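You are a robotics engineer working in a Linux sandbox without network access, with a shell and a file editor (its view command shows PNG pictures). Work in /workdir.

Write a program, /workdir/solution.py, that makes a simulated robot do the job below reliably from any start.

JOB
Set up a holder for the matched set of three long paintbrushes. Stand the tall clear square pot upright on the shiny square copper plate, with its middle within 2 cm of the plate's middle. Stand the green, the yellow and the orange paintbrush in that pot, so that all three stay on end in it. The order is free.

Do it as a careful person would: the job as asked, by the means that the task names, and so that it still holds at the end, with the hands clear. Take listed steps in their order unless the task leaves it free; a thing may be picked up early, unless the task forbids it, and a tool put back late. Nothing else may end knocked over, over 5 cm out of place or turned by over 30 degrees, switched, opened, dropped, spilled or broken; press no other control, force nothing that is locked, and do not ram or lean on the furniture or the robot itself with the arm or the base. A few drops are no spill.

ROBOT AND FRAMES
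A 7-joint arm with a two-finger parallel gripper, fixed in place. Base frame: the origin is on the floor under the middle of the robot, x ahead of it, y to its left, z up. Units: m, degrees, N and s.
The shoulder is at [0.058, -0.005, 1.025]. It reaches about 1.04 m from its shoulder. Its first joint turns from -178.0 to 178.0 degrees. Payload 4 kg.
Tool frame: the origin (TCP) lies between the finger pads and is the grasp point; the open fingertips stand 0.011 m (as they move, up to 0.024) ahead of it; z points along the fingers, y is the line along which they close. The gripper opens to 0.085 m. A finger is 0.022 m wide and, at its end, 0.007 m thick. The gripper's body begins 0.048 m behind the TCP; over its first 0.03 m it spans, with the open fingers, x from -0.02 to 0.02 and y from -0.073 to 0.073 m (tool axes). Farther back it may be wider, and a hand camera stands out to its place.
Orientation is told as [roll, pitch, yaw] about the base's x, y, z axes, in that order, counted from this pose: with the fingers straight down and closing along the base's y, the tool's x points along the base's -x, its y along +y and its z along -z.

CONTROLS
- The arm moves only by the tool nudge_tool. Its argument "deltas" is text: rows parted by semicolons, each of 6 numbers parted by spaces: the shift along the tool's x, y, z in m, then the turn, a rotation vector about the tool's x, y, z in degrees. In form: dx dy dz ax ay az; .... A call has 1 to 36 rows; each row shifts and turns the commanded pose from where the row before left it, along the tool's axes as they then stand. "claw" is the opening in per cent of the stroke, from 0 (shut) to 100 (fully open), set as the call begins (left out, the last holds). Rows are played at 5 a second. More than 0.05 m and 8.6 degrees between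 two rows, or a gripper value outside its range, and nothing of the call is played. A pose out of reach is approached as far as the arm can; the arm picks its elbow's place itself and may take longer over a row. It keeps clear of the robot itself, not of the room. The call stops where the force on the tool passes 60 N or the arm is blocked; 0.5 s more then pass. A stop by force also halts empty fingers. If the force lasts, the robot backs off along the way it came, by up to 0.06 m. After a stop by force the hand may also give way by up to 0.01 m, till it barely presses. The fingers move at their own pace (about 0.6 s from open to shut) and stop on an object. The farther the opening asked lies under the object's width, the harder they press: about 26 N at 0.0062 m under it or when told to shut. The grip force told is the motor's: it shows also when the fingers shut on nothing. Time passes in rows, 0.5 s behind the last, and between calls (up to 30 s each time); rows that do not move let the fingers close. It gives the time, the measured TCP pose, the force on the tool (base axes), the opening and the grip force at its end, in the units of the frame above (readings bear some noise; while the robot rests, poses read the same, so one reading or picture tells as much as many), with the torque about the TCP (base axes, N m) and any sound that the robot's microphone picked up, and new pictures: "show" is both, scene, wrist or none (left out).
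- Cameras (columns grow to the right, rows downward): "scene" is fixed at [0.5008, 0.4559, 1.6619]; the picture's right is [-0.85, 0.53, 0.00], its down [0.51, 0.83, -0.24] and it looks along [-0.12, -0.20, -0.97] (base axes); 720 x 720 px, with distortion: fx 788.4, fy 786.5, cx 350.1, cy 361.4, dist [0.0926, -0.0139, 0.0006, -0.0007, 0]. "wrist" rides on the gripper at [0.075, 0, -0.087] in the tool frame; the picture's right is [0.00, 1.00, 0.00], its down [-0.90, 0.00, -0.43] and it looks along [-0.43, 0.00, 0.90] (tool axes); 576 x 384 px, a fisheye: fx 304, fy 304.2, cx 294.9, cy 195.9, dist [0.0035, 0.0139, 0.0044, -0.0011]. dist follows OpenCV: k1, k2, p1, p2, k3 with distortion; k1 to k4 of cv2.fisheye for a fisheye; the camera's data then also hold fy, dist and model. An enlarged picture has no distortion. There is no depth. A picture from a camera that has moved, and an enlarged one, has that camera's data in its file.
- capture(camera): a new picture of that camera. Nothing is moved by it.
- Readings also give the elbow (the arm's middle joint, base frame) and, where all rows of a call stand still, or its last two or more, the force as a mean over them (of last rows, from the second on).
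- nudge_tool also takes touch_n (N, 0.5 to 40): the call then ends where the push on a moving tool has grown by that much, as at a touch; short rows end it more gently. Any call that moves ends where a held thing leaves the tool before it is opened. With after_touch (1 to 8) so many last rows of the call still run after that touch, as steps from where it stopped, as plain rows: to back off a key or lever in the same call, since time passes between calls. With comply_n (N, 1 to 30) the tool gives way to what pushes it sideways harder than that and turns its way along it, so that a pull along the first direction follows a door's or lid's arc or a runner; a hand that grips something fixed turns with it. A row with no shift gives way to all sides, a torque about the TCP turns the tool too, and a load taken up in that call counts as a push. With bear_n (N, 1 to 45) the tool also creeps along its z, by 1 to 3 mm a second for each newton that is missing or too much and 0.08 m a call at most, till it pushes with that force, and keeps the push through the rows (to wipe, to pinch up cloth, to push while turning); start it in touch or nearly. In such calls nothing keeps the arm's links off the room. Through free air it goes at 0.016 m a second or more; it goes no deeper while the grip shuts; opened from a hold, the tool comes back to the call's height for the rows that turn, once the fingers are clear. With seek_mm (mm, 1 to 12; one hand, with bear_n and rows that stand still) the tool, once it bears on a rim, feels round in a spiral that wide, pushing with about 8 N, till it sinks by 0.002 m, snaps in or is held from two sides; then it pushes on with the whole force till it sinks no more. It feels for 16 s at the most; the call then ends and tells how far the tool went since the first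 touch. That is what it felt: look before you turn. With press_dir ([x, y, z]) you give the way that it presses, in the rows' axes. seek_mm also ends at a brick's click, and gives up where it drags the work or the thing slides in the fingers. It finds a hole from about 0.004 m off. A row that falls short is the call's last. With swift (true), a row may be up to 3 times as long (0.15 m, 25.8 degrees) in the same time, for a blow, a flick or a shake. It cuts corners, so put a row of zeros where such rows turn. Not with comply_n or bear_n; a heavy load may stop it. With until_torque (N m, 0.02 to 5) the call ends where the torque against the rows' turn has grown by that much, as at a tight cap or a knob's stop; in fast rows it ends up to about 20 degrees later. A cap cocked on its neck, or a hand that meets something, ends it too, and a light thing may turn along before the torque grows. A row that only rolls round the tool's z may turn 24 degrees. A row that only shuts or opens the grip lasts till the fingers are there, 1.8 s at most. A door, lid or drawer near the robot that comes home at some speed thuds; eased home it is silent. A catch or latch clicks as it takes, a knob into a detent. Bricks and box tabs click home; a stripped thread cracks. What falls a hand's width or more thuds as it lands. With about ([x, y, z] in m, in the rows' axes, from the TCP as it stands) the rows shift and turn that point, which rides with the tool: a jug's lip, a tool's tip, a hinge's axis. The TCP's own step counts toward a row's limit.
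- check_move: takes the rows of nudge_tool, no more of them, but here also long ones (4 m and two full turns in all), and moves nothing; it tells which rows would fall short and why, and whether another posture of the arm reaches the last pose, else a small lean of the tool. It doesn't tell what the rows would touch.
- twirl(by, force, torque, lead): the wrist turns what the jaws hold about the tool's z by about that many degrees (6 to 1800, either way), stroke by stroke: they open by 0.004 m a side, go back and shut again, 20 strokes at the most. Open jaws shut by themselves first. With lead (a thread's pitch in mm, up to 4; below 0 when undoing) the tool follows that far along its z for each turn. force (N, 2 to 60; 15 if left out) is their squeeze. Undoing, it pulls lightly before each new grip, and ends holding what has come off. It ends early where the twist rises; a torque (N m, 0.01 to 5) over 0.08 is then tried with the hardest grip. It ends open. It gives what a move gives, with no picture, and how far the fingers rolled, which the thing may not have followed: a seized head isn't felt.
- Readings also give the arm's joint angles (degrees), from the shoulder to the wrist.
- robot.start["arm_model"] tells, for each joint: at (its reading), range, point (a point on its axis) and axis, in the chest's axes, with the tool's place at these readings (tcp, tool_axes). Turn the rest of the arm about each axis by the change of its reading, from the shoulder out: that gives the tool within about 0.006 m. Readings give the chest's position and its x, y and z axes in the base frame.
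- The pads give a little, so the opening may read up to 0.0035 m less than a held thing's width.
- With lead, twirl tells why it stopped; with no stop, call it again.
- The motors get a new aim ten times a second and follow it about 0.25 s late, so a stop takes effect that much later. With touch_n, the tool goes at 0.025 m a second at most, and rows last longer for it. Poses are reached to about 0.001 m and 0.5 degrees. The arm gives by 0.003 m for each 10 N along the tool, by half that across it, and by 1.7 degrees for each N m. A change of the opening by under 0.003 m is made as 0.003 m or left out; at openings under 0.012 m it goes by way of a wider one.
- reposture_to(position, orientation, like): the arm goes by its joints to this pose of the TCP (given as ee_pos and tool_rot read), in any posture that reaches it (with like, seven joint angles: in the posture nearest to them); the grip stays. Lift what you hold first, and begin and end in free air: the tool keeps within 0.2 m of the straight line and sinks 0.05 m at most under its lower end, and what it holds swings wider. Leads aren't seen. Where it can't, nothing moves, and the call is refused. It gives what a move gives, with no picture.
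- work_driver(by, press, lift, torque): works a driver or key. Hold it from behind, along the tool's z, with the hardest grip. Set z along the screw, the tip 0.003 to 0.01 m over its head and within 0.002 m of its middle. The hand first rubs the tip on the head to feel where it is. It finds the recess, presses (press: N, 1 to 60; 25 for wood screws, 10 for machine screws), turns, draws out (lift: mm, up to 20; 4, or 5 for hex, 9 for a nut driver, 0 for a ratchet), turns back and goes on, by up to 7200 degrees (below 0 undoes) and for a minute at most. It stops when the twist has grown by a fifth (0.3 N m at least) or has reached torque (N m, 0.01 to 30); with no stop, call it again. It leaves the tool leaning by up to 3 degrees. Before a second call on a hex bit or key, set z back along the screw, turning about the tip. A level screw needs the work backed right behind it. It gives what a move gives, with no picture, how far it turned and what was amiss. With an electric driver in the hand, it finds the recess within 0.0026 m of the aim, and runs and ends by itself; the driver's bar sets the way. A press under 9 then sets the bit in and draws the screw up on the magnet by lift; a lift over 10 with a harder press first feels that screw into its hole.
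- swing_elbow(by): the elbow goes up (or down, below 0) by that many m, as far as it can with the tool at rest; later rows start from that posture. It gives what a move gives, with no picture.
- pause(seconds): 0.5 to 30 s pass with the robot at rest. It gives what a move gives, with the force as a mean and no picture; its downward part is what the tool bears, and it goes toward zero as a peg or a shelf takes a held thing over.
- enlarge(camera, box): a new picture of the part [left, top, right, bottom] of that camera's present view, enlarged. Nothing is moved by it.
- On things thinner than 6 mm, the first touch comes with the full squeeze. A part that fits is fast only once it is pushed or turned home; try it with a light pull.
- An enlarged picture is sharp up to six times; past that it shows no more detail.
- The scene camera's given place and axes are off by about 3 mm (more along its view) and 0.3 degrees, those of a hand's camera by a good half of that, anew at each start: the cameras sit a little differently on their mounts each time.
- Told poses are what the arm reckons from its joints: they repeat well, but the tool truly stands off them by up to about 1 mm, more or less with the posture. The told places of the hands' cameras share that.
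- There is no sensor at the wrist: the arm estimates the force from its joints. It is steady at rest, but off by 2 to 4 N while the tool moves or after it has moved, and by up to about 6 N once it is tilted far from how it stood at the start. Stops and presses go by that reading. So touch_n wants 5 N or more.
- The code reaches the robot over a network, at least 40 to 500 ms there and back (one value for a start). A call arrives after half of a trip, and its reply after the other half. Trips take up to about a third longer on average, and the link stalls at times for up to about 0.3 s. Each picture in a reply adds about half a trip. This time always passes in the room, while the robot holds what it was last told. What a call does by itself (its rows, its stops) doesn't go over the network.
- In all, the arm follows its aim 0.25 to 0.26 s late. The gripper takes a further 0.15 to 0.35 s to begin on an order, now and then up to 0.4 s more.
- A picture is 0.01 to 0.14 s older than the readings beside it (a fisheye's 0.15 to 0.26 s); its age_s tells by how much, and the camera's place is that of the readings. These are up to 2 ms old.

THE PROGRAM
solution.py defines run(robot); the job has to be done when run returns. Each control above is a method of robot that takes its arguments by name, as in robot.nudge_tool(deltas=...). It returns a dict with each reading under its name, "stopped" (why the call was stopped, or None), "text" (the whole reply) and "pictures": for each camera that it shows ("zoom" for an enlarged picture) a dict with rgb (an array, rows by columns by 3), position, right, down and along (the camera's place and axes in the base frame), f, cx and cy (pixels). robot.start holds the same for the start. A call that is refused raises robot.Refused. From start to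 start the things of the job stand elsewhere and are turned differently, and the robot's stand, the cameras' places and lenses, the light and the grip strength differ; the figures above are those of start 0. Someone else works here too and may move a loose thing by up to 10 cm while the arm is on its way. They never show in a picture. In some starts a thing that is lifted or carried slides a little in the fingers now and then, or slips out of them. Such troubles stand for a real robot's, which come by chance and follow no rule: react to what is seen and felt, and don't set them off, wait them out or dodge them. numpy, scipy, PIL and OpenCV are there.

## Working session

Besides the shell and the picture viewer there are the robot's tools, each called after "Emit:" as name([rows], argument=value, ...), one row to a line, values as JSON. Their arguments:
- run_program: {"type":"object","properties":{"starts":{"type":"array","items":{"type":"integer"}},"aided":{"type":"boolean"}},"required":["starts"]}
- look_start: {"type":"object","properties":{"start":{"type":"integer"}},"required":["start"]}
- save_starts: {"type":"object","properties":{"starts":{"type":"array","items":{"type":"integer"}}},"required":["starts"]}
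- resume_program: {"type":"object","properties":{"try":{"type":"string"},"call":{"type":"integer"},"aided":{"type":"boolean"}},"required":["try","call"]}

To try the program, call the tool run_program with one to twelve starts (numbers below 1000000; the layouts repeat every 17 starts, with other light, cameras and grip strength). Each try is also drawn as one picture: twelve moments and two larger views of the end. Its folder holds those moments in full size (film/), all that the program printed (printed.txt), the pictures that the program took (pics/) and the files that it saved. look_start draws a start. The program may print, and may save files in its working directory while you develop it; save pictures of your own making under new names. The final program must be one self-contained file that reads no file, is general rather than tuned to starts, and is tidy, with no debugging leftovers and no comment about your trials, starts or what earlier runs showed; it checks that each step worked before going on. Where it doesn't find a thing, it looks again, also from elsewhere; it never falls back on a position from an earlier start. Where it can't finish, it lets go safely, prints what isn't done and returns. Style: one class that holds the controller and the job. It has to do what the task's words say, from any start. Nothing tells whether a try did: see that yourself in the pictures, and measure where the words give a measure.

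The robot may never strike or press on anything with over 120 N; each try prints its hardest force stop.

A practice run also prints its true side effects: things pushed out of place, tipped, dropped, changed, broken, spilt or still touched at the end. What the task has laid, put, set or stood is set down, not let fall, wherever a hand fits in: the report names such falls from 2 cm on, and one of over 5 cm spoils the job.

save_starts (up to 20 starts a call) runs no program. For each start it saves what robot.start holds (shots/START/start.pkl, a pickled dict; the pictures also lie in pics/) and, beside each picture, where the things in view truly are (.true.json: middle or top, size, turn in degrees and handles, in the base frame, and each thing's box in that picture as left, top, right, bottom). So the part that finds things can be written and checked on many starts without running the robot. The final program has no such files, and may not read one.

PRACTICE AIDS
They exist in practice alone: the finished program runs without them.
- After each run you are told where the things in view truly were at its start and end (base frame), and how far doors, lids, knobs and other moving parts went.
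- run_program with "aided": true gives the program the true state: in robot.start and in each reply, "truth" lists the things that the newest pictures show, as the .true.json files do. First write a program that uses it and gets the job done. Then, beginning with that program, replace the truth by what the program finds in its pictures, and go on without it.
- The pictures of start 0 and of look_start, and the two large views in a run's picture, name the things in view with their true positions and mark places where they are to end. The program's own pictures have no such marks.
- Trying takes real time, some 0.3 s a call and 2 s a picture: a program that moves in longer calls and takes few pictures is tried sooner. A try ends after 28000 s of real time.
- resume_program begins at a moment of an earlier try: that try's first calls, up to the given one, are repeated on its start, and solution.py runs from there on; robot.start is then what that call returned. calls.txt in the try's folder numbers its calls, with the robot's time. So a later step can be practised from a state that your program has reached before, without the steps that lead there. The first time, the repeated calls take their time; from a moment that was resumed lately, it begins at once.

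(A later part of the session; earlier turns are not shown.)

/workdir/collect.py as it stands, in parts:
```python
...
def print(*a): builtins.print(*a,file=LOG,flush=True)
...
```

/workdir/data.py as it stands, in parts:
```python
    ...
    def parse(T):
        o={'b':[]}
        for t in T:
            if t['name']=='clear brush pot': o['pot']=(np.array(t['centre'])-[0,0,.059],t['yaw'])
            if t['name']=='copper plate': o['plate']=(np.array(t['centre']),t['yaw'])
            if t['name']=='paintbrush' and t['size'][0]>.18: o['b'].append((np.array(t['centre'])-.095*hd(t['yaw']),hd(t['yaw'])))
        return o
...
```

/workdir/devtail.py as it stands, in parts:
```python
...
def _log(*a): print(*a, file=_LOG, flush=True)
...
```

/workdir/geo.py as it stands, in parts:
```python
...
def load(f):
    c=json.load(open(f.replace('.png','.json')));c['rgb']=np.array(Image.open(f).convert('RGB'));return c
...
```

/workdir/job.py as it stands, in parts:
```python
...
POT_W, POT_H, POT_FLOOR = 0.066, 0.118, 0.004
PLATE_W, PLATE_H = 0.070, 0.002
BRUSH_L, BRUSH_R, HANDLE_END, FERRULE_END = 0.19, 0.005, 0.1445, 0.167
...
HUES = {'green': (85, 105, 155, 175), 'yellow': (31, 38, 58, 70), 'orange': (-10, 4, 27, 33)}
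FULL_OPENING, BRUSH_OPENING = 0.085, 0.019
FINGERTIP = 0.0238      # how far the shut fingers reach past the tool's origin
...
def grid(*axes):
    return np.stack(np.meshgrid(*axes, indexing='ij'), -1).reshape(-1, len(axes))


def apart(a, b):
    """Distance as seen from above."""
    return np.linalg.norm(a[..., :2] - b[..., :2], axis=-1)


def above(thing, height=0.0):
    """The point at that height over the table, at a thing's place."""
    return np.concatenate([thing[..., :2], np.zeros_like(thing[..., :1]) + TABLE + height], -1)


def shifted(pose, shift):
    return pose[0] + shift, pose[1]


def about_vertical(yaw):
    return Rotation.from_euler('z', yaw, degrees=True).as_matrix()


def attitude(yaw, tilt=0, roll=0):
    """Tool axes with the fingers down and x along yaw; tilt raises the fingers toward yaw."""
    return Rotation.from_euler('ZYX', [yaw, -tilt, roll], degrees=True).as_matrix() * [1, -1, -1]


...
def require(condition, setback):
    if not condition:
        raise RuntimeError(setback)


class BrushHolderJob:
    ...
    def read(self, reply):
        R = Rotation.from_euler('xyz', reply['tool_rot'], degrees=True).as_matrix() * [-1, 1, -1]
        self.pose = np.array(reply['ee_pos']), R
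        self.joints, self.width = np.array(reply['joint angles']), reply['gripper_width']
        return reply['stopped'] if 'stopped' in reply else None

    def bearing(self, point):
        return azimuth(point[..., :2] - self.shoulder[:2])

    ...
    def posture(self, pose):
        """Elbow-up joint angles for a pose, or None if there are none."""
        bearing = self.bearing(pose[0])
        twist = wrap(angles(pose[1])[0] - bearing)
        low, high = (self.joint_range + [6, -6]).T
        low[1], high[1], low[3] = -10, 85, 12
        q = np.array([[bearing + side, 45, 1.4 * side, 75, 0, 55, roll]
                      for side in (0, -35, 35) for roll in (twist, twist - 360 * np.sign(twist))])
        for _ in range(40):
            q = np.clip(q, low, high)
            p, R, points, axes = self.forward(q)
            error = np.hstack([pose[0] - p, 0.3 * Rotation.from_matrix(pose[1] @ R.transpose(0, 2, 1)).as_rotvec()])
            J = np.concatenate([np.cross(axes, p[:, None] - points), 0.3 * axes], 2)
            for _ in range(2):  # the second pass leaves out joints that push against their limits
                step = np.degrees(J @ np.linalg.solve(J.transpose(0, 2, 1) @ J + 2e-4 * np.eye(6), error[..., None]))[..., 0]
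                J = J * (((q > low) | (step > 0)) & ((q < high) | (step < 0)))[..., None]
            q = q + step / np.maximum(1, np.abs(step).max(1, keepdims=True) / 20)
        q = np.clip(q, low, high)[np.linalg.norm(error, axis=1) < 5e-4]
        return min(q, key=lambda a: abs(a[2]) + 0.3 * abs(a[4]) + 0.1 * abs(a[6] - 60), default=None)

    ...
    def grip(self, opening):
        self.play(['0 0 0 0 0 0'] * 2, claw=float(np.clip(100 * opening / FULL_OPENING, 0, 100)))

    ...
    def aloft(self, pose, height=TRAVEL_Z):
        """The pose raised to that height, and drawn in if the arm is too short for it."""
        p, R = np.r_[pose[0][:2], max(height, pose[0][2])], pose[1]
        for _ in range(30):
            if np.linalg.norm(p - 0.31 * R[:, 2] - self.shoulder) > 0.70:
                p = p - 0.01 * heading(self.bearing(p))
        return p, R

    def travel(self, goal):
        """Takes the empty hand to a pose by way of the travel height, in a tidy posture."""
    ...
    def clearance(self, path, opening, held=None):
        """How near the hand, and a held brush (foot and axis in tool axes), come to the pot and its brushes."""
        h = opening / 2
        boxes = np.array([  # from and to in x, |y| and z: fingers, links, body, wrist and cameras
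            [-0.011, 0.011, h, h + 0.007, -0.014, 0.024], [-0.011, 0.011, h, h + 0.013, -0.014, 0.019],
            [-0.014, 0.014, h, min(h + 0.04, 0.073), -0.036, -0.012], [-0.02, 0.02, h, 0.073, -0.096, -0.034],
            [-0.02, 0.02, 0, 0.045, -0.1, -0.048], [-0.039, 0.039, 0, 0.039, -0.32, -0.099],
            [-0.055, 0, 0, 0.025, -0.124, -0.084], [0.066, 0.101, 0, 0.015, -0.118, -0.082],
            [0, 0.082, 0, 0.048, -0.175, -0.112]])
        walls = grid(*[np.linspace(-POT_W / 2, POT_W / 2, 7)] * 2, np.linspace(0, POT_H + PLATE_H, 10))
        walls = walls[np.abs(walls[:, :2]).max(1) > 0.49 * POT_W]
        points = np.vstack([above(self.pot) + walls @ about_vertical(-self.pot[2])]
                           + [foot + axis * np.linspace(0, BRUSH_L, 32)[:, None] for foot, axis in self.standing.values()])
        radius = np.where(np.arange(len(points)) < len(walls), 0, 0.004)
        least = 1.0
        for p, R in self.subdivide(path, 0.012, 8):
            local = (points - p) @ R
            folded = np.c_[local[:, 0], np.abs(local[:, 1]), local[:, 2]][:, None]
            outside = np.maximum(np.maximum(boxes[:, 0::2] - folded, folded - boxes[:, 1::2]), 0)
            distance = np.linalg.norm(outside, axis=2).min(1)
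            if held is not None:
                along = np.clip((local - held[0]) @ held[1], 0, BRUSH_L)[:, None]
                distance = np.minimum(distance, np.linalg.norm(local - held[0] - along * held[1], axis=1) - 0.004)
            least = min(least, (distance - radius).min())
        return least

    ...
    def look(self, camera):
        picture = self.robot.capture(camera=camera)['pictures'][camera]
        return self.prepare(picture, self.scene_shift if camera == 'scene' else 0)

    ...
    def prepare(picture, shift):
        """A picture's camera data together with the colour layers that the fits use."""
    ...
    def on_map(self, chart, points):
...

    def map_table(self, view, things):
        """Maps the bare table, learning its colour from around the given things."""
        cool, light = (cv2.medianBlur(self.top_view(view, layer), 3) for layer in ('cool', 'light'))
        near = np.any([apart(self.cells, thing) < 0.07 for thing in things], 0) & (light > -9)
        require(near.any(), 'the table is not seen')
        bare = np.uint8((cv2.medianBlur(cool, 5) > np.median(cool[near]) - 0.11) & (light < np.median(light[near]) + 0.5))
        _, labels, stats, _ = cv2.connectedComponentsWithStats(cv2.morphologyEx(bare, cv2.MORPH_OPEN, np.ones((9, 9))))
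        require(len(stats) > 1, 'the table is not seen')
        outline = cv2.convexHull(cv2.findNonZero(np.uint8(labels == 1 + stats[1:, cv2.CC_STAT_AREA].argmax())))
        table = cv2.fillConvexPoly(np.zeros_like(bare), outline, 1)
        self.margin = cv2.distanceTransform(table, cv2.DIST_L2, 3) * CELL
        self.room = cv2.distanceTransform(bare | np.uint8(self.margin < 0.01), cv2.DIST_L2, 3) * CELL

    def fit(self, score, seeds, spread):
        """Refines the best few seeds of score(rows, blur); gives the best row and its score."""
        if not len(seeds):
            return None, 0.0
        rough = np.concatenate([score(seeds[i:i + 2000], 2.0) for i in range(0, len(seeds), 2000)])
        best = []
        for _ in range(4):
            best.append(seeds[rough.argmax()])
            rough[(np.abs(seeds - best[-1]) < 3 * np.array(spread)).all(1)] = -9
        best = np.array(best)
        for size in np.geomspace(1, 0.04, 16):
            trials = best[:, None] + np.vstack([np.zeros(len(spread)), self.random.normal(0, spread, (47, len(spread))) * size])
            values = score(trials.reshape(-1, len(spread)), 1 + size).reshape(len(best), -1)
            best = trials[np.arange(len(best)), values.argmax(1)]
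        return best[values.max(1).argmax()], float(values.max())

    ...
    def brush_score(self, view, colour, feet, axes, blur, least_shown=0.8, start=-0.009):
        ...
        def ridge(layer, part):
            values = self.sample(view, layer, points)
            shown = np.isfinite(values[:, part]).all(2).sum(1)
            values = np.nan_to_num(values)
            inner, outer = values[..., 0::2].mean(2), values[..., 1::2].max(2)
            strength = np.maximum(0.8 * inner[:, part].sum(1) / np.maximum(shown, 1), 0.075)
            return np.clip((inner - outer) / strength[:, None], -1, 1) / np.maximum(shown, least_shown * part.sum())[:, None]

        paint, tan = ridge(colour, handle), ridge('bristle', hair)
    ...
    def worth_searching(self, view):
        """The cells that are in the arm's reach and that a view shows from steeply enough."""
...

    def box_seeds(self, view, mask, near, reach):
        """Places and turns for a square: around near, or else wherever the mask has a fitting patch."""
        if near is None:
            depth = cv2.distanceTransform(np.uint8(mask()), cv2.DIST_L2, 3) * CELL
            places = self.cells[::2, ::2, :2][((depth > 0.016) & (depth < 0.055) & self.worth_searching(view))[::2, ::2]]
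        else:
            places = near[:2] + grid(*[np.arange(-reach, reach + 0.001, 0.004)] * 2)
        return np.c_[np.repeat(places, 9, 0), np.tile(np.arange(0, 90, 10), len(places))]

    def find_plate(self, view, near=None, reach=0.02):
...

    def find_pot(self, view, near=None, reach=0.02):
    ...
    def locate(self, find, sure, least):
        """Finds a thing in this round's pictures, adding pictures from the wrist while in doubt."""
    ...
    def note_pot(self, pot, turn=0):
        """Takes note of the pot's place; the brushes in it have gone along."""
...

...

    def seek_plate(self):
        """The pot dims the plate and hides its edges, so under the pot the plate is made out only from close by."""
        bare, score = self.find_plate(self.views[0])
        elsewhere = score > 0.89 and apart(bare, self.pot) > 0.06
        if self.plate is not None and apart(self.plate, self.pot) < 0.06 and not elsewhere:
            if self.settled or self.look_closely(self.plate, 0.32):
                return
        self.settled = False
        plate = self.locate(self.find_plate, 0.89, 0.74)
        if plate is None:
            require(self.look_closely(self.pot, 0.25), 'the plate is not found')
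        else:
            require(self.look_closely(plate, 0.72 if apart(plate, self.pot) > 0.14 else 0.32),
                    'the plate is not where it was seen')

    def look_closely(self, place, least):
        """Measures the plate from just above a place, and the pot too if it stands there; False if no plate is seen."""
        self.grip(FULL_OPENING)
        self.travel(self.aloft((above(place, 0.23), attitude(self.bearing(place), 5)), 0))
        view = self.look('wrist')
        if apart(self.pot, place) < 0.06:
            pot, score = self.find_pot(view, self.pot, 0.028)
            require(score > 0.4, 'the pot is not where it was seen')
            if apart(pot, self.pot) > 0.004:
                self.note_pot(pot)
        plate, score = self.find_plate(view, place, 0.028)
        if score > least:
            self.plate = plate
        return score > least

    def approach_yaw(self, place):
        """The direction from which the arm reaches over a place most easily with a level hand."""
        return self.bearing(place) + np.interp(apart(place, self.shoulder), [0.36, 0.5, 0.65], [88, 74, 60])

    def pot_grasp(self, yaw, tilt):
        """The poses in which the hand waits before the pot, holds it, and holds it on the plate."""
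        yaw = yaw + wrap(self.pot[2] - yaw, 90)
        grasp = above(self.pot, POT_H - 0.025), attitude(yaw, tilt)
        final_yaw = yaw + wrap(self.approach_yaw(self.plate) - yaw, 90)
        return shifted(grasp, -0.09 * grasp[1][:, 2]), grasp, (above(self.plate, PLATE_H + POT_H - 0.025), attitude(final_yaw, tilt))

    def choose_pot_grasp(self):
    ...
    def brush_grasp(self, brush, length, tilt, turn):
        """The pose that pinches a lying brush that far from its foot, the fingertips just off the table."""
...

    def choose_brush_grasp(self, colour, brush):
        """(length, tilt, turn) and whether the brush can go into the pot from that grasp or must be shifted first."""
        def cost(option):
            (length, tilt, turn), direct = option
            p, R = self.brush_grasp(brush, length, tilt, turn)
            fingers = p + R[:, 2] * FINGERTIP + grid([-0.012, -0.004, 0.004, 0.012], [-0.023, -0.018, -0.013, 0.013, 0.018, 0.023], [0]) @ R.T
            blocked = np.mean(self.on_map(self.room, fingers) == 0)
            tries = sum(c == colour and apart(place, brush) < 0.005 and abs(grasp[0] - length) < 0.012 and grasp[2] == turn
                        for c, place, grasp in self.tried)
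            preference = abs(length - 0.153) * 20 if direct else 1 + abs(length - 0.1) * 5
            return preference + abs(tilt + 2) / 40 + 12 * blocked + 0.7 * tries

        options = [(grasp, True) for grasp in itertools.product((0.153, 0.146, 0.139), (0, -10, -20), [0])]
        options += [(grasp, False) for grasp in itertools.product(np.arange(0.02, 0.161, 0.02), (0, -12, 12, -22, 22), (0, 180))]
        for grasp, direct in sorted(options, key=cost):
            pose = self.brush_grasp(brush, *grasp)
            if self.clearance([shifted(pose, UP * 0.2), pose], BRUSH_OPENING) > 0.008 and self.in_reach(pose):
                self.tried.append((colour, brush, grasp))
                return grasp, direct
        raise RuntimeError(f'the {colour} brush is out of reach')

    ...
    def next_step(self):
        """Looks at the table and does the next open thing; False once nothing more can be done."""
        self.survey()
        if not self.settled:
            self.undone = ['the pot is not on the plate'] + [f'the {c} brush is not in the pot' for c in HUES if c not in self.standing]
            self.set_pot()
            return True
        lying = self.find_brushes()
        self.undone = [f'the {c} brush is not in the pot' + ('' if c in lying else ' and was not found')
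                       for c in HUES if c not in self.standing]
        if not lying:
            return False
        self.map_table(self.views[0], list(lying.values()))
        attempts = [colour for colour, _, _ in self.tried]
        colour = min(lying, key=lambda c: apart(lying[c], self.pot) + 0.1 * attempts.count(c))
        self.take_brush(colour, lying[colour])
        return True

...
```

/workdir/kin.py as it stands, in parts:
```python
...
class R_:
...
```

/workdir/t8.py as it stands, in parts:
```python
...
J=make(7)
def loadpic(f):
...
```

```bash
cd /workdir && python3 - <<'E'
s=open('job.py').read()
def rep(a,b):
    global s
    assert s.count(a)==1,(s.count(a),a)
    s=s.replace(a,b)
rep('''                step = np.degrees(J @ np.linalg.solve(J.transpose(0, 2, 1) @ J + 2e-4 * np.eye(6), error[..., None]))[..., 0]
''','''                damped = J.transpose(0, 2, 1) @ J + 2e-4 * np.eye(6)
                step = np.degrees(J @ np.linalg.solve(damped, error[..., None]))[..., 0]
''')
rep('''        points = np.vstack([above(self.pot) + walls @ about_vertical(-self.pot[2])]
                           + [foot + axis * np.linspace(0, BRUSH_L, 32)[:, None] for foot, axis in self.standing.values()])
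''','''        brushes = [foot + axis * np.linspace(0, BRUSH_L, 32)[:, None] for foot, axis in self.standing.values()]
        points = np.vstack([above(self.pot) + walls @ about_vertical(-self.pot[2]), *brushes])
''')
rep('''        bare = np.uint8((cv2.medianBlur(cool, 5) > np.median(cool[near]) - 0.11) & (light < np.median(light[near]) + 0.5))
''','''        bare = np.uint8((cv2.medianBlur(cool, 5) > np.median(cool[near]) - 0.11)
                        & (light < np.median(light[near]) + 0.5))
''')
rep('''            trials = best[:, None] + np.vstack([np.zeros(len(spread)), self.random.normal(0, spread, (47, len(spread))) * size])
''','''            steps = np.vstack([np.zeros(len(spread)), self.random.normal(0, spread, (47, len(spread)))])
            trials = best[:, None] + steps * size
''')
rep('''            return np.clip((inner - outer) / strength[:, None], -1, 1) / np.maximum(shown, least_shown * part.sum())[:, None]
''','''            count = np.maximum(shown, least_shown * part.sum())
            return np.clip((inner - outer) / strength[:, None], -1, 1) / count[:, None]
''')
rep('''            places = self.cells[::2, ::2, :2][((depth > 0.016) & (depth < 0.055) & self.worth_searching(view))[::2, ::2]]
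''','''            fitting = (depth > 0.016) & (depth < 0.055) & self.worth_searching(view)
            places = self.cells[::2, ::2, :2][fitting[::2, ::2]]
''')
rep('''        return shifted(grasp, -0.09 * grasp[1][:, 2]), grasp, (above(self.plate, PLATE_H + POT_H - 0.025), attitude(final_yaw, tilt))
''','''        goal = above(self.plate, PLATE_H + POT_H - 0.025), attitude(final_yaw, tilt)
        return shifted(grasp, -0.09 * grasp[1][:, 2]), grasp, goal
''')
rep('''        def cost(option):
            (length, tilt, turn), direct = option
            p, R = self.brush_grasp(brush, length, tilt, turn)
            fingers = p + R[:, 2] * FINGERTIP + grid([-0.012, -0.004, 0.004, 0.012], [-0.023, -0.018, -0.013, 0.013, 0.018, 0.023], [0]) @ R.T
            blocked = np.mean(self.on_map(self.room, fingers) == 0)
            tries = sum(c == colour and apart(place, brush) < 0.005 and abs(grasp[0] - length) < 0.012 and grasp[2] == turn
                        for c, place, grasp in self.tried)
''','''        fingertips = grid([-0.012, -0.004, 0.004, 0.012], [-0.023, -0.018, -0.013, 0.013, 0.018, 0.023], [FINGERTIP])
        failed = [grasp for c, place, grasp in self.tried if c == colour and apart(place, brush) < 0.005]

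        def cost(option):
            (length, tilt, turn), direct = option
            p, R = self.brush_grasp(brush, length, tilt, turn)
            blocked = np.mean(self.on_map(self.room, p + fingertips @ R.T) == 0)
            tries = sum(abs(grasp[0] - length) < 0.012 and grasp[2] == turn for grasp in failed)
''')
rep('''        options += [(grasp, False) for grasp in itertools.product(np.arange(0.02, 0.161, 0.02), (0, -12, 12, -22, 22), (0, 180))]
''','''        options += [(grasp, False)
                    for grasp in itertools.product(np.arange(0.02, 0.161, 0.02), (0, -12, 12, -22, 22), (0, 180))]
''')
rep('''            self.undone = ['the pot is not on the plate'] + [f'the {c} brush is not in the pot' for c in HUES if c not in self.standing]
''','''            self.undone = ['the pot is not on the plate']
            self.undone += [f'the {c} brush is not in the pot' for c in HUES if c not in self.standing]
''')
open('job.py','w').write(s)
E
awk 'length>120{print FILENAME": "FNR": "length}' job.py
cat > hook2.py <<'E'

# ---- temporary fault injection: the plate is believed 9 cm off while the pot is first set; later the pot is moved with brushes
_sp = BrushHolderJob.set_pot
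def _sp2(self):
    if not getattr(self, 'faked', 0):
        self.faked = 1
        self.plate = self.plate + np.array([0.075, -0.055, 0])
        _log('INJECT wrong plate')
    elif self.faked == 1:
        self.faked = 2
        self.plate = self.plate + np.array([0.02, -0.012, 0])
        _log('INJECT slightly wrong plate')
    _sp(self)
BrushHolderJob.set_pot = _sp2
_fb = BrushHolderJob.take_brush
def _tb2(self, colour, brush):
    if len(self.standing) == 2 and not getattr(self, 'did', 0):
        self.did = 1
        _log('INJECT move with brushes')
        true = self.plate
        self.plate = self.plate + np.array([0.04, -0.025, 0])
        self.settled = False
        try:
            return _sp(self)
        finally:
            self.plate = true
    return _fb(self, colour, brush)
BrushHolderJob.take_brush = _tb2
E
cat job.py devtail.py hook2.py > solution.py; python3 -c "import ast;ast.parse(open('solution.py').read())"; cp job.py job_025.py
```

```text
(no output)
```

Emit:
run_program(starts=[129,14,109])

```text
start 129: the program ran to its end; ended at 720 s after 348 calls; force stops 0; side effects: none; picture: runs/025_start129/film.png
truly, at the start (base frame, m): clear brush pot middle [0.445, 0.557, 0.779], turned -57.0 degrees; copper plate middle [0.325, 0.515, 0.721], turned -124.0 degrees; paintbrush middle [0.653, 0.11, 0.725], turned -83.0 degrees; clear pot top [0.445, 0.557, 0.724], turned -57.0 degrees; paintbrush middle [0.605, 0.415, 0.725], turned 129.0 degrees; paintbrush middle [0.667, 0.272, 0.725], turned 123.0 degrees
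truly, at the end (base frame, m): clear brush pot middle [0.323, 0.52, 0.781], turned -52.0 degrees; copper plate middle [0.325, 0.515, 0.721], turned -124.0 degrees; paintbrush middle [0.315, 0.529, 0.812], turned 128.0 degrees; clear pot top [0.323, 0.52, 0.726], turned -52.0 degrees; paintbrush middle [0.298, 0.516, 0.811], turned 146.0 degrees; paintbrush middle [0.333, 0.543, 0.812], turned 113.0 degrees
Setback: the plate is not found.
Setback: the plate is not found.
Done: the pot stands on the plate with the three brushes in it.

start 14: the program ran to its end; ended at 545 s after 276 calls; force stops 0; side effects: none; picture: runs/025_start14/film.png
truly, at the start (base frame, m): clear brush pot middle [0.479, 0.521, 0.779], turned 114.0 degrees; copper plate middle [0.286, 0.38, 0.721], turned -179.0 degrees; paintbrush middle [0.508, 0.135, 0.725], turned 133.0 degrees; clear pot top [0.479, 0.521, 0.724], turned 114.0 degrees; paintbrush middle [0.509, 0.338, 0.725], turned -165.0 degrees; paintbrush middle [0.621, 0.207, 0.725], turned -143.0 degrees; folded card middle [0.208, 0.581, 0.767], turned -33.0 degrees; green paper middle [0.177, 0.601, 0.72], its own corners [[0.027, 0.597, 0.72], [0.159, 0.452, 0.72], [0.326, 0.605, 0.72], [0.194, 0.75, 0.72]], 100% lying open; dry clay piece middle [0.312, 0.613, 0.73], turned -95.0 degrees; clay hedgehog middle [0.354, 0.649, 0.733], turned 145.0 degrees; crumpled tissue middle [0.242, 0.678, 0.726], turned 31.0 degrees; clay snail middle [0.29, 0.703, 0.738], turned 155.0 degrees; clay scraper middle [0.408, 0.658, 0.722], turned -83.0 degrees; dry clay piece middle [0.374, 0.68, 0.729], turned -95.0 degrees
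truly, at the end (base frame, m): clear brush pot middle [0.283, 0.383, 0.781], turned 140.0 degrees; copper plate middle [0.286, 0.38, 0.721], turned -179.0 degrees; paintbrush middle [0.289, 0.408, 0.812], turned 127.0 degrees; clear pot top [0.283, 0.383, 0.726], turned 140.0 degrees; paintbrush middle [0.26, 0.374, 0.812], turned 156.0 degrees; paintbrush middle [0.27, 0.393, 0.815], turned 139.0 degrees
Setback: the yellow brush is no longer between the fingers.
Done: the pot stands on the plate with the three brushes in it.

start 109: the program ran to its end; ended at 456 s after 267 calls; force stops 0; side effects: none; picture: runs/025_start109/film.png
truly, at the start (base frame, m): clear brush pot middle [0.38, 0.449, 0.779], turned -141.0 degrees; copper plate middle [0.213, 0.358, 0.721], turned -43.0 degrees; paintbrush middle [0.551, 0.105, 0.725], turned -5.0 degrees; clear pot top [0.38, 0.449, 0.724], turned -141.0 degrees; paintbrush middle [0.416, 0.242, 0.725], turned -44.0 degrees; paintbrush middle [0.54, 0.323, 0.725], turned 146.0 degrees; folded card middle [0.172, 0.546, 0.767], turned -33.0 degrees; green paper middle [0.141, 0.566, 0.72], its own corners [[-0.009, 0.562, 0.72], [0.123, 0.417, 0.72], [0.291, 0.57, 0.72], [0.159, 0.715, 0.72]], 100% lying open; spatula middle [0.036, 0.682, 0.721], turned 10.0 degrees; crumpled tissue middle [0.206, 0.642, 0.726], turned 31.0 degrees; slime cup middle [0.096, 0.701, 0.737], turned -45.0 degrees; dry clay piece middle [0.277, 0.577, 0.73], turned -95.0 degrees; toothpick middle [-0.029, 0.679, 0.721], turned -107.0 degrees; clay snail middle [0.254, 0.668, 0.738], turned 155.0 degrees; dry clay piece middle [0.215, 0.696, 0.728], turned -95.0 degrees; clay hedgehog middle [0.319,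 0.614, 0.733], turned 145.0 degrees
truly, at the end (base frame, m): clear brush pot middle [0.214, 0.36, 0.781], turned -117.0 degrees; copper plate middle [0.213, 0.358, 0.721], turned -43.0 degrees; paintbrush middle [0.203, 0.365, 0.812], turned 149.0 degrees; clear pot top [0.214, 0.36, 0.726], turned -117.0 degrees; paintbrush middle [0.193, 0.346, 0.812], turned 170.0 degrees; paintbrush middle [0.213, 0.383, 0.811], turned 131.0 degrees
Done: the pot stands on the plate with the three brushes in it.
```

```bash
cd /workdir && grep -E "INJECT|find_plate|find_pot |choose_|SETB" runs/025_start129/log.txt | cut -c1-120 | head -90
```

```text
    find_pot [] ([ 0.4447  0.5588 33.416 ], 0.6467) 1.5s
    find_plate [] ([ 0.3241  0.5155 55.7505], 0.9758) 0.3s
    find_plate [] ([ 0.3241  0.5156 55.7675], 0.9758) 0.2s
    find_plate [0.028] ([ 0.3259  0.515  56.8272], 0.9701) 0.1s
INJECT wrong plate
    choose_pot_grasp [] (33.4160, 0) 0.0s
    find_pot [] ([ 0.4471  0.5582 32.8877], 0.7572) 0.1s
    find_pot [0.012] ([ 0.4451  0.5567 31.5864], 0.6330) 0.1s
    find_pot [] ([ 0.4001  0.4613 30.3826], 0.7046) 0.1s
    find_pot [] ([ 0.3975  0.4621 30.192 ], 0.8613) 0.1s
    find_pot [] ([ 0.4009  0.46   30.0006], 0.8609) 0.1s
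    find_plate [] ([ 0.1142  0.6315 44.7396], 0.5269) 0.2s
    find_pot [0.028] ([ 0.3998  0.4614 30.2203], 0.8373) 0.1s
    find_plate [0.028] ([ 0.4016  0.4638 27.1457], 0.1753) 0.1s
    find_plate [] ([ 0.1143  0.6316 44.8075], 0.5270) 0.2s
    find_plate [] ([ 0.6296  0.4828 37.549 ], 0.5442) 0.1s
    find_plate [] ([ 0.9111  0.194  49.1396], 0.6439) 0.1s
    find_plate [] ([ 0.2284  0.7371 46.988 ], 0.5658) 0.1s
    find_pot [0.028] ([ 0.3999  0.461  30.1779], 0.8354) 0.1s
    find_plate [0.028] ([ 0.4011  0.4641 26.9022], 0.1609) 0.1s
SETBACK the plate is not found
    find_pot [] ([ 0.4008  0.46   30.2896], 0.8623) 0.1s
    find_plate [] ([ 0.1142  0.6318 44.8984], 0.5325) 0.3s
    find_pot [0.028] ([ 0.3997  0.4611 30.1135], 0.8287) 0.1s
    find_plate [0.028] ([ 0.3596  0.4967 69.6551], 0.1944) 0.1s
    find_plate [] ([ 0.1142  0.6317 45.1574], 0.5326) 0.2s
    find_plate [] ([ 0.6287  0.4822 39.5199], 0.5283) 0.1s
    find_plate [] ([ 0.9478  0.1554 44.9687], 0.5317) 0.1s
    find_plate [] ([ 0.22    0.7255 56.3417], 0.5746) 0.2s
    find_pot [0.028] ([ 0.3996  0.4613 30.4145], 0.8270) 0.1s
    find_plate [0.028] ([ 0.3593  0.4859 39.8786], 0.2006) 0.1s
SETBACK the plate is not found
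    find_pot [] ([ 0.4009  0.46   30.0444], 0.8604) 0.1s
    find_plate [] ([ 0.1143  0.6316 44.9485], 0.5264) 0.2s
    find_pot [0.028] ([ 0.3997  0.4612 30.247 ], 0.8350) 0.1s
    find_plate [0.028] ([ 0.3589  0.4858 40.0841], 0.1805) 0.1s
    find_plate [] ([ 0.1142  0.6317 44.9967], 0.5261) 0.3s
    find_plate [] ([ 0.6291  0.4826 38.7909], 0.5606) 0.1s
    find_plate [] ([ 0.9072  0.194  39.294 ], 0.6130) 0.1s
    find_plate [] ([ 0.324   0.5141 56.0265], 0.9475) 0.1s
    find_plate [0.028] ([ 0.3262  0.5158 55.4466], 0.9892) 0.1s
INJECT slightly wrong plate
    choose_pot_grasp [] (30.0444, 0) 0.0s
    find_pot [] ([ 0.4002  0.461  30.7161], 0.7043) 0.1s
    find_pot [0.012] ([ 0.398   0.4597 29.7204], 0.6045) 0.1s
    find_pot [] ([ 0.3454  0.5034 35.9251], 0.8033) 0.1s
    find_pot [] ([ 0.3459  0.5042 35.297 ], 0.8610) 0.1s
    find_pot [] ([ 0.3462  0.5038 35.5772], 0.8609) 0.1s
    find_plate [] ([ 0.1145  0.6316 44.5774], 0.5296) 0.2s
    find_pot [0.028] ([ 0.3454  0.5034 35.1561], 0.7519) 0.1s
    find_plate [0.028] ([ 0.3268  0.517  55.67  ], 0.6707) 0.0s
    choose_pot_grasp [] (35.5772, 0) 0.0s
    find_pot [] ([ 0.3455  0.5031 35.5454], 0.7977) 0.1s
    find_pot [0.012] ([ 0.3444  0.5021 34.5717], 0.5614) 0.1s
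    find_pot [] ([ 0.3266  0.5173 38.9234], 0.7445) 0.1s
    find_pot [] ([ 0.327   0.5178 39.6326], 0.8330) 0.1s
    find_pot [] ([ 0.3267  0.5171 39.742 ], 0.8331) 0.1s
    find_plate [] ([ 0.1145  0.6281 33.1251], 0.5337) 0.2s
    find_pot [0.028] ([ 0.3266  0.5181 37.9924], 0.8529) 0.1s
    find_plate [0.028] ([ 0.3263  0.5165 54.5512], 0.5922) 0.1s
    choose_brush_grasp ['yellow'] ((0.1000, 0, 0), False) 0.0s
    find_pot [] ([ 0.3267  0.517  39.7992], 0.8311) 0.1s
    find_plate [] ([ 0.1144  0.6283 33.077 ], 0.5265) 0.3s
    choose_brush_grasp ['yellow'] ((0.1530, 0, 0), True) 0.0s
    find_pot [0.11] ([ 0.36    0.5206 31.6457], 0.2222) 0.6s
    find_pot [0.004] ([ 0.3415  0.5054 28.769 ], 0.0985) 0.1s
    find_pot [] ([ 0.3265  0.5171 38.3568], 0.8005) 0.1s
    find_plate [] ([ 0.1147  0.6304 45.399 ], 0.5261) 0.2s
    choose_brush_grasp ['orange'] ((0.1530, 0, 0), True) 0.0s
    find_pot [0.11] ([ 0.284   0.4412 33.1009], 0.2131) 0.6s
    find_pot [0.004] ([0.3415 0.5174 1.4753], 0.1507) 0.1s
    find_pot [] ([ 0.3264  0.5171 39.9169], 0.8016) 0.1s
    find_plate [] ([ 0.1144  0.628  33.1094], 0.5266) 0.2s
INJECT move with brushes
    choose_pot_grasp [] (129.9169, 0) 0.0s
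    find_pot [] ([ 0.3254  0.5165 38.1245], 0.7717) 0.1s
    find_pot [0.012] ([ 0.3256  0.5154 38.7081], 0.6970) 0.1s
    find_pot [] ([ 0.3693  0.4904 34.4122], 0.7321) 0.1s
    find_pot [] ([ 0.3711  0.4907 33.5414], 0.8080) 0.1s
    find_pot [] ([ 0.3664  0.4914 33.6331], 0.8076) 0.1s
    find_plate [] ([ 0.1099  0.6287 33.174 ], 0.5313) 0.2s
    find_pot [0.028] ([ 0.3705  0.4912 34.4211], 0.7232) 0.1s
    find_plate [0.028] ([ 0.3245  0.5176 55.4986], 0.6553) 0.1s
    choose_pot_grasp [] (124.4211, 0) 0.0s
    find_pot [] ([ 0.3694  0.4904 34.3262], 0.7285) 0.1s
    find_pot [0.012] ([ 0.3699  0.4891 34.4014], 0.5090) 0.1s
    find_pot [] ([ 0.3225  0.5198 38.0675], 0.7893) 0.1s
    find_pot [] ([ 0.3191  0.5213 37.6093], 0.7773) 0.1s
    find_pot [] ([ 0.3246  0.5176 37.5205], 0.7773) 0.1s
    find_plate [] ([ 0.115   0.6279 44.7893], 0.5346) 0.2s
```

```bash
cd /workdir && for s in 14 109; do echo == $s; grep -E "INJECT|find_plate|find_pot \[0.028|choose_|SETB" runs/025_start$s/log.txt | cut -c1-120; done
```

```text
== 14
    find_plate [] ([ 0.283   0.3733 91.5915], 0.9994) 0.4s
    find_plate [] ([0.2831 0.3734 1.6668], 0.9994) 0.4s
    find_plate [0.028] ([ 0.2855  0.3802 91.149 ], 0.9854) 0.1s
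INJECT wrong plate
    choose_pot_grasp [] (24.5258, 0) 0.0s
    find_plate [] ([ 0.2863  0.3784 91.4184], 0.9995) 0.4s
    find_plate [] ([ 0.2862  0.3783 91.7253], 0.9995) 0.4s
    find_plate [0.028] ([0.2854 0.3804 1.2122], 0.9819) 0.1s
INJECT slightly wrong plate
    choose_pot_grasp [] (37.0551, 0) 0.0s
    find_plate [] ([0.2863 0.3808 2.0611], 0.8023) 0.5s
    find_pot [0.028] ([ 0.3044  0.3687 46.4565], 0.7524) 0.1s
    find_plate [0.028] ([ 0.2856  0.3817 92.2696], 0.6294) 0.1s
    choose_pot_grasp [] (46.9713, 0) 0.0s
    find_plate [] ([ 0.2863  0.3791 88.8344], 0.8233) 0.5s
    find_pot [0.028] ([ 0.2851  0.3824 49.2236], 0.8274) 0.1s
    find_plate [0.028] ([ 0.2854  0.3811 91.4522], 0.4544) 0.1s
    choose_brush_grasp ['yellow'] ((0.1530, 0, 0), True) 0.0s
SETBACK the yellow brush is no longer between the fingers
    find_plate [] ([ 0.2863  0.3792 -0.9628], 0.8212) 0.4s
    choose_brush_grasp ['yellow'] ((0.1530, 0, 0), True) 0.0s
    find_plate [] ([ 0.5956  0.4453 44.5292], 0.5678) 0.4s
    choose_brush_grasp ['green'] ((0.1530, 0, 0), True) 0.0s
    find_plate [] ([ 0.1278 -0.245  67.384 ], 0.4924) 0.4s
INJECT move with brushes
    choose_pot_grasp [] (139.3594, 0) 0.0s
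    find_plate [] ([ 0.5934  0.4457 44.354 ], 0.5648) 0.4s
    find_pot [0.028] ([ 0.3281  0.3583 42.7816], 0.6514) 0.1s
    find_plate [0.028] ([ 0.2853  0.3814 91.724 ], 0.6658) 0.1s
    choose_pot_grasp [] (132.6248, 0) 0.0s
    find_plate [] ([ 0.1302 -0.2465 67.2028], 0.4865) 0.4s
    find_pot [0.028] ([ 0.2826  0.3838 50.2634], 0.7855) 0.1s
    find_plate [0.028] ([ 0.2854  0.381  90.3728], 0.3954) 0.1s
    choose_brush_grasp ['orange'] ((0.1530, 0, 0), True) 0.0s
    find_plate [] ([ 0.1302 -0.2465 67.3533], 0.4882) 0.4s
== 109
    find_plate [] ([ 0.211   0.3584 47.5789], 0.8784) 0.6s
    find_plate [] ([ 0.2109  0.3585 46.9943], 0.8784) 0.6s
    find_plate [] ([ 0.2125  0.3584 47.3131], 0.9534) 0.1s
    find_plate [0.028] ([ 0.2143  0.3584 47.5913], 0.9886) 0.1s
INJECT wrong plate
    choose_pot_grasp [] (39.4352, 0) 0.0s
    find_plate [] ([ 0.2134  0.3561 47.8625], 0.9035) 0.6s
    find_plate [] ([ 0.2134  0.356  47.8546], 0.9034) 0.6s
    find_plate [0.028] ([ 0.2142  0.3584 47.279 ], 0.9883) 0.1s
INJECT slightly wrong plate
    choose_pot_grasp [] (50.6419, 0) 0.0s
    find_plate [] ([ 0.2123  0.3577 48.6976], 0.9113) 0.6s
    find_pot [0.028] ([ 0.2356  0.3455 59.5365], 0.8024) 0.1s
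    find_plate [0.028] ([ 0.2142  0.3595 49.0151], 0.6196) 0.1s
    choose_pot_grasp [] (60.4120, 0) 0.0s
    find_plate [] ([ 0.2131  0.3587 47.8264], 0.9224) 0.5s
    find_pot [0.028] ([ 0.2145  0.3593 61.9014], 0.8699) 0.1s
    find_plate [0.028] ([ 0.2148  0.359  47.275 ], 0.5124) 0.1s
    choose_brush_grasp ['yellow'] ((0.1530, 0, 0), True) 0.0s
    find_plate [] ([ 0.2135  0.358  50.6508], 0.8999) 0.6s
    choose_brush_grasp ['orange'] ((0.1530, 0, 0), True) 0.0s
    find_plate [] ([-0.1366  0.0893  8.1178], 0.5187) 0.5s
INJECT move with brushes
    choose_pot_grasp [] (60.9789, 0) 0.0s
    find_plate [] ([ 0.2136  0.3577 47.5283], 0.8011) 0.6s
    find_pot [0.028] ([ 0.2583  0.3319 55.7351], 0.7089) 0.1s
    find_plate [0.028] ([ 0.2145  0.3597 51.4918], 0.6482) 0.1s
    choose_pot_grasp [] (55.7351, 0) 0.0s
    find_plate [] ([-0.1369  0.0875  9.1067], 0.5216) 0.6s
    find_pot [0.028] ([ 0.215   0.3603 63.0664], 0.8171) 0.1s
    find_plate [0.028] ([ 0.2153  0.3598 48.8376], 0.4649) 0.1s
    choose_brush_grasp ['green'] ((0.1530, 0, 0), True) 0.0s
    find_plate [] ([-0.1368  0.0873  9.3103], 0.5219) 0.5s
```

```bash
cd /workdir && cat > t33.py <<'E'
import glob,numpy as np
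from t8 import *
fs=[]
for f in sorted(glob.glob('runs/025_start129/pics/*.png'))[:45]:
    d=loadpic(f); p=np.array(d['position'])
    if 'wrist' in f and abs(p[2]-1.043)<0.004 and d['along'][2]<-0.8:
        v=J.prepare(d,0); print(f,p.round(3),J.find_plate(v))
E
python3 t33.py; ls runs/025_start129/pics/*scene.png | head -4
```

```text
runs/025_start129/pics/009_wrist.png [0.355 0.575 1.045] (array([ 0.32602175,  0.51507148, 56.76582101]), 0.970111608505249)
runs/025_start129/pics/054_wrist.png [0.442 0.513 1.044] (array([ 0.3259322 ,  0.5159187 , 56.64593911]), 0.9119771718978882)
runs/025_start129/pics/076_wrist.png [0.442 0.514 1.044] (array([ 0.32573884,  0.51586954, 54.67277236]), 0.9251468181610107)
runs/025_start129/pics/086_wrist.png [0.442 0.513 1.044] (array([ 0.3267932 ,  0.51641617, 55.72819206]), 0.9520549774169922)
runs/025_start129/pics/107_wrist.png [0.441 0.513 1.044] (array([ 0.32593873,  0.51523775, 55.98896565]), 0.9355742335319519)
runs/025_start129/pics/116_wrist.png [0.443 0.513 1.044] (array([ 0.32667418,  0.51641396, 55.16877993]), 0.9529446363449097)
runs/025_start129/pics/137_wrist.png [0.355 0.574 1.043] (array([ 0.3261149 ,  0.51580986, 55.26843934]), 0.989129900932312)
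runs/025_start129/pics/172_wrist.png [0.38  0.562 1.044] (array([ 0.32667426,  0.51699457, 55.60148098]), 0.6711461544036865)
runs/025_start129/pics/000_scene.png
runs/025_start129/pics/004_scene.png
runs/025_start129/pics/049_scene.png
runs/025_start129/pics/081_scene.png
```

```bash
cd /workdir && python3 - <<'E'
s=open('job.py').read()
a=s.index("    def seek_plate(self):"); b=s.index("    def approach_yaw(self, place):")
new='''    def seek_plate(self):
        """Seeks the plate where it was last seen, then wherever else it shows, then under the pot."""
        plate, score = self.find_plate(self.views[0])
        if score > 0.89 and apart(plate, self.pot) > 0.06:
            self.plate, self.settled = plate, False
        require(self.settled or self.look_closely(self.plate)
                or self.look_closely(self.locate(self.find_plate, 0.89, 0.74)) or self.look_closely(self.pot),
                'the plate is not found')

    def look_closely(self, place):
        """Measures the plate from just above a place, and the pot too if it stands there; False if no plate is seen.
        The pot dims the plate and hides its edges, so less evidence will do near the pot."""
        if place is None:
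            return False
        self.grip(FULL_OPENING)
        self.travel(self.aloft((above(place, 0.23), attitude(self.bearing(place), 5)), 0))
        view = self.look('wrist')
        if apart(self.pot, place) < 0.06:
            pot, score = self.find_pot(view, self.pot, 0.028)
            require(score > 0.4, 'the pot is not where it was seen')
            if apart(pot, self.pot) > 0.004:
                self.note_pot(pot)
        for (plate, score), least in ((self.find_plate(view), 0.8),
                                      (self.find_plate(view, place, 0.028), 0.3 if apart(place, self.pot) < 0.14 else 0.72)):
            if score > least:
                self.plate = plate
                return True
        return False

'''
new=new.replace('''        for (plate, score), least in ((self.find_plate(view), 0.8),
                                      (self.find_plate(view, place, 0.028), 0.3 if apart(place, self.pot) < 0.14 else 0.72)):
            if score > least:
                self.plate = plate
                return True
        return False
''','''        plate, score = self.find_plate(view)
        if score < 0.8:
            plate, score = self.find_plate(view, place, 0.028)
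        seen = score > (0.3 if apart(plate, self.pot) < 0.14 else 0.72)
        if seen:
            self.plate = plate
        return seen
''')
s=s[:a]+new+s[b:]
open('job.py','w').write(s)
E
cat > t34.py <<'E'
# whole-view plate search in every close look so far: is anything else ever taken for the plate?
import glob,numpy as np,re
from t8 import *
from multiprocessing import Pool
def one(run):
    out=[]; first=None
    for f in sorted(glob.glob(run+'/pics/*_wrist.png'))[1:]:
        d=json.load(open(f[:-4]+'.json')); p=np.array(d['position'])
        if abs(p[2]-1.044)<0.004 and -0.96<d['along'][2]<-0.92:
            v=J.prepare(loadpic(f),0); pl,s=J.find_plate(v)
            if first is None: first=pl
            out.append((round(s,2), None if pl is None else round(float(apart(pl,first))*1000)))
    return run,out
if __name__=='__main__':
    with Pool(6) as p:
        for r,o in p.map(one,sorted(glob.glob('runs/02[0-5]_start*'))): print(r,o)
E
OMP_NUM_THREADS=1 python3 t34.py
```

```text
runs/020_start17 [(0.98, 0), (0.43, 335), (0.43, 337), (0.98, 0)]
runs/020_start28 [(0.97, 0), (0.77, 1), (0.5, 258)]
runs/021_start11 []
runs/021_start28 []
runs/021_start3 []
runs/021_start33 []
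runs/021_start41 []
runs/021_start48 []
runs/022_start28 [(0.97, 0), (0.78, 1), (0.5, 257), (0.97, 1)]
runs/022_start37 [(0.99, 0), (0.35, 321), (0.38, 321), (0.98, 1)]
runs/023_start102 [(0.99, 0)]
runs/023_start103 [(0.97, 0)]
runs/023_start104 [(0.99, 0)]
runs/023_start106 [(0.99, 0), (0.44, 307), (0.47, 308)]
runs/023_start108 [(0.99, 0)]
runs/023_start109 [(0.99, 0), (0.99, 0)]
runs/023_start110 [(0.99, 0)]
runs/023_start111 [(0.97, 0)]
runs/023_start112 [(1.0, 0), (0.83, 1), (0.81, 0), (0.82, 0), (0.81, 0), (0.84, 1), (0.82, 1), (0.82, 1), (0.72, 1), (0.74, 1), (0.79, 2), (0.76, 2), (0.73, 0), (0.73, 1), (0.7, 1), (0.48, 310)]
runs/023_start114 [(0.99, 0)]
runs/023_start115 [(0.96, 0)]
runs/023_start116 [(0.98, 0), (0.99, 0)]
runs/024_start106 [(0.99, 0)]
runs/024_start112 [(1.0, 0), (0.81, 0), (0.81, 1), (0.74, 1)]
runs/024_start120 [(0.99, 0)]
runs/024_start122 [(0.98, 0)]
runs/024_start124 [(0.98, 0)]
runs/024_start129 [(0.97, 0), (0.54, 328), (0.48, 241), (0.47, 243), (0.48, 242), (0.48, 242)]
runs/024_start130 [(0.97, 0)]
runs/024_start134 [(0.99, 0)]
runs/024_start135 [(0.94, 0), (0.93, 1)]
runs/024_start146 [(0.97, 0)]
runs/025_start109 [(0.99, 0), (0.99, 0), (0.33, 299), (0.44, 265), (0.65, 1), (0.34, 348)]
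runs/025_start129 [(0.97, 0), (0.91, 1), (0.93, 1), (0.95, 2), (0.94, 0), (0.95, 2), (0.99, 1), (0.67, 2), (0.48, 242), (0.66, 3), (0.52, 327)]
runs/025_start14 [(0.99, 0), (0.98, 0), (0.51, 296), (0.27, 301), (0.67, 1), (0.27, 300)]
```

```bash
cd /workdir && cp job.py job_026.py && cp job.py solution.py && python3 -c "import ast;ast.parse(open('solution.py').read())" && awk 'length>120{print FNR": "length}' solution.py; python3 -m pyflakes solution.py 2>&1 | head; wc -l solution.py; grep -n "open(\|_log\|INJECT" solution.py
```

```text
python3.13: No module named pyflakes
914 solution.py
```

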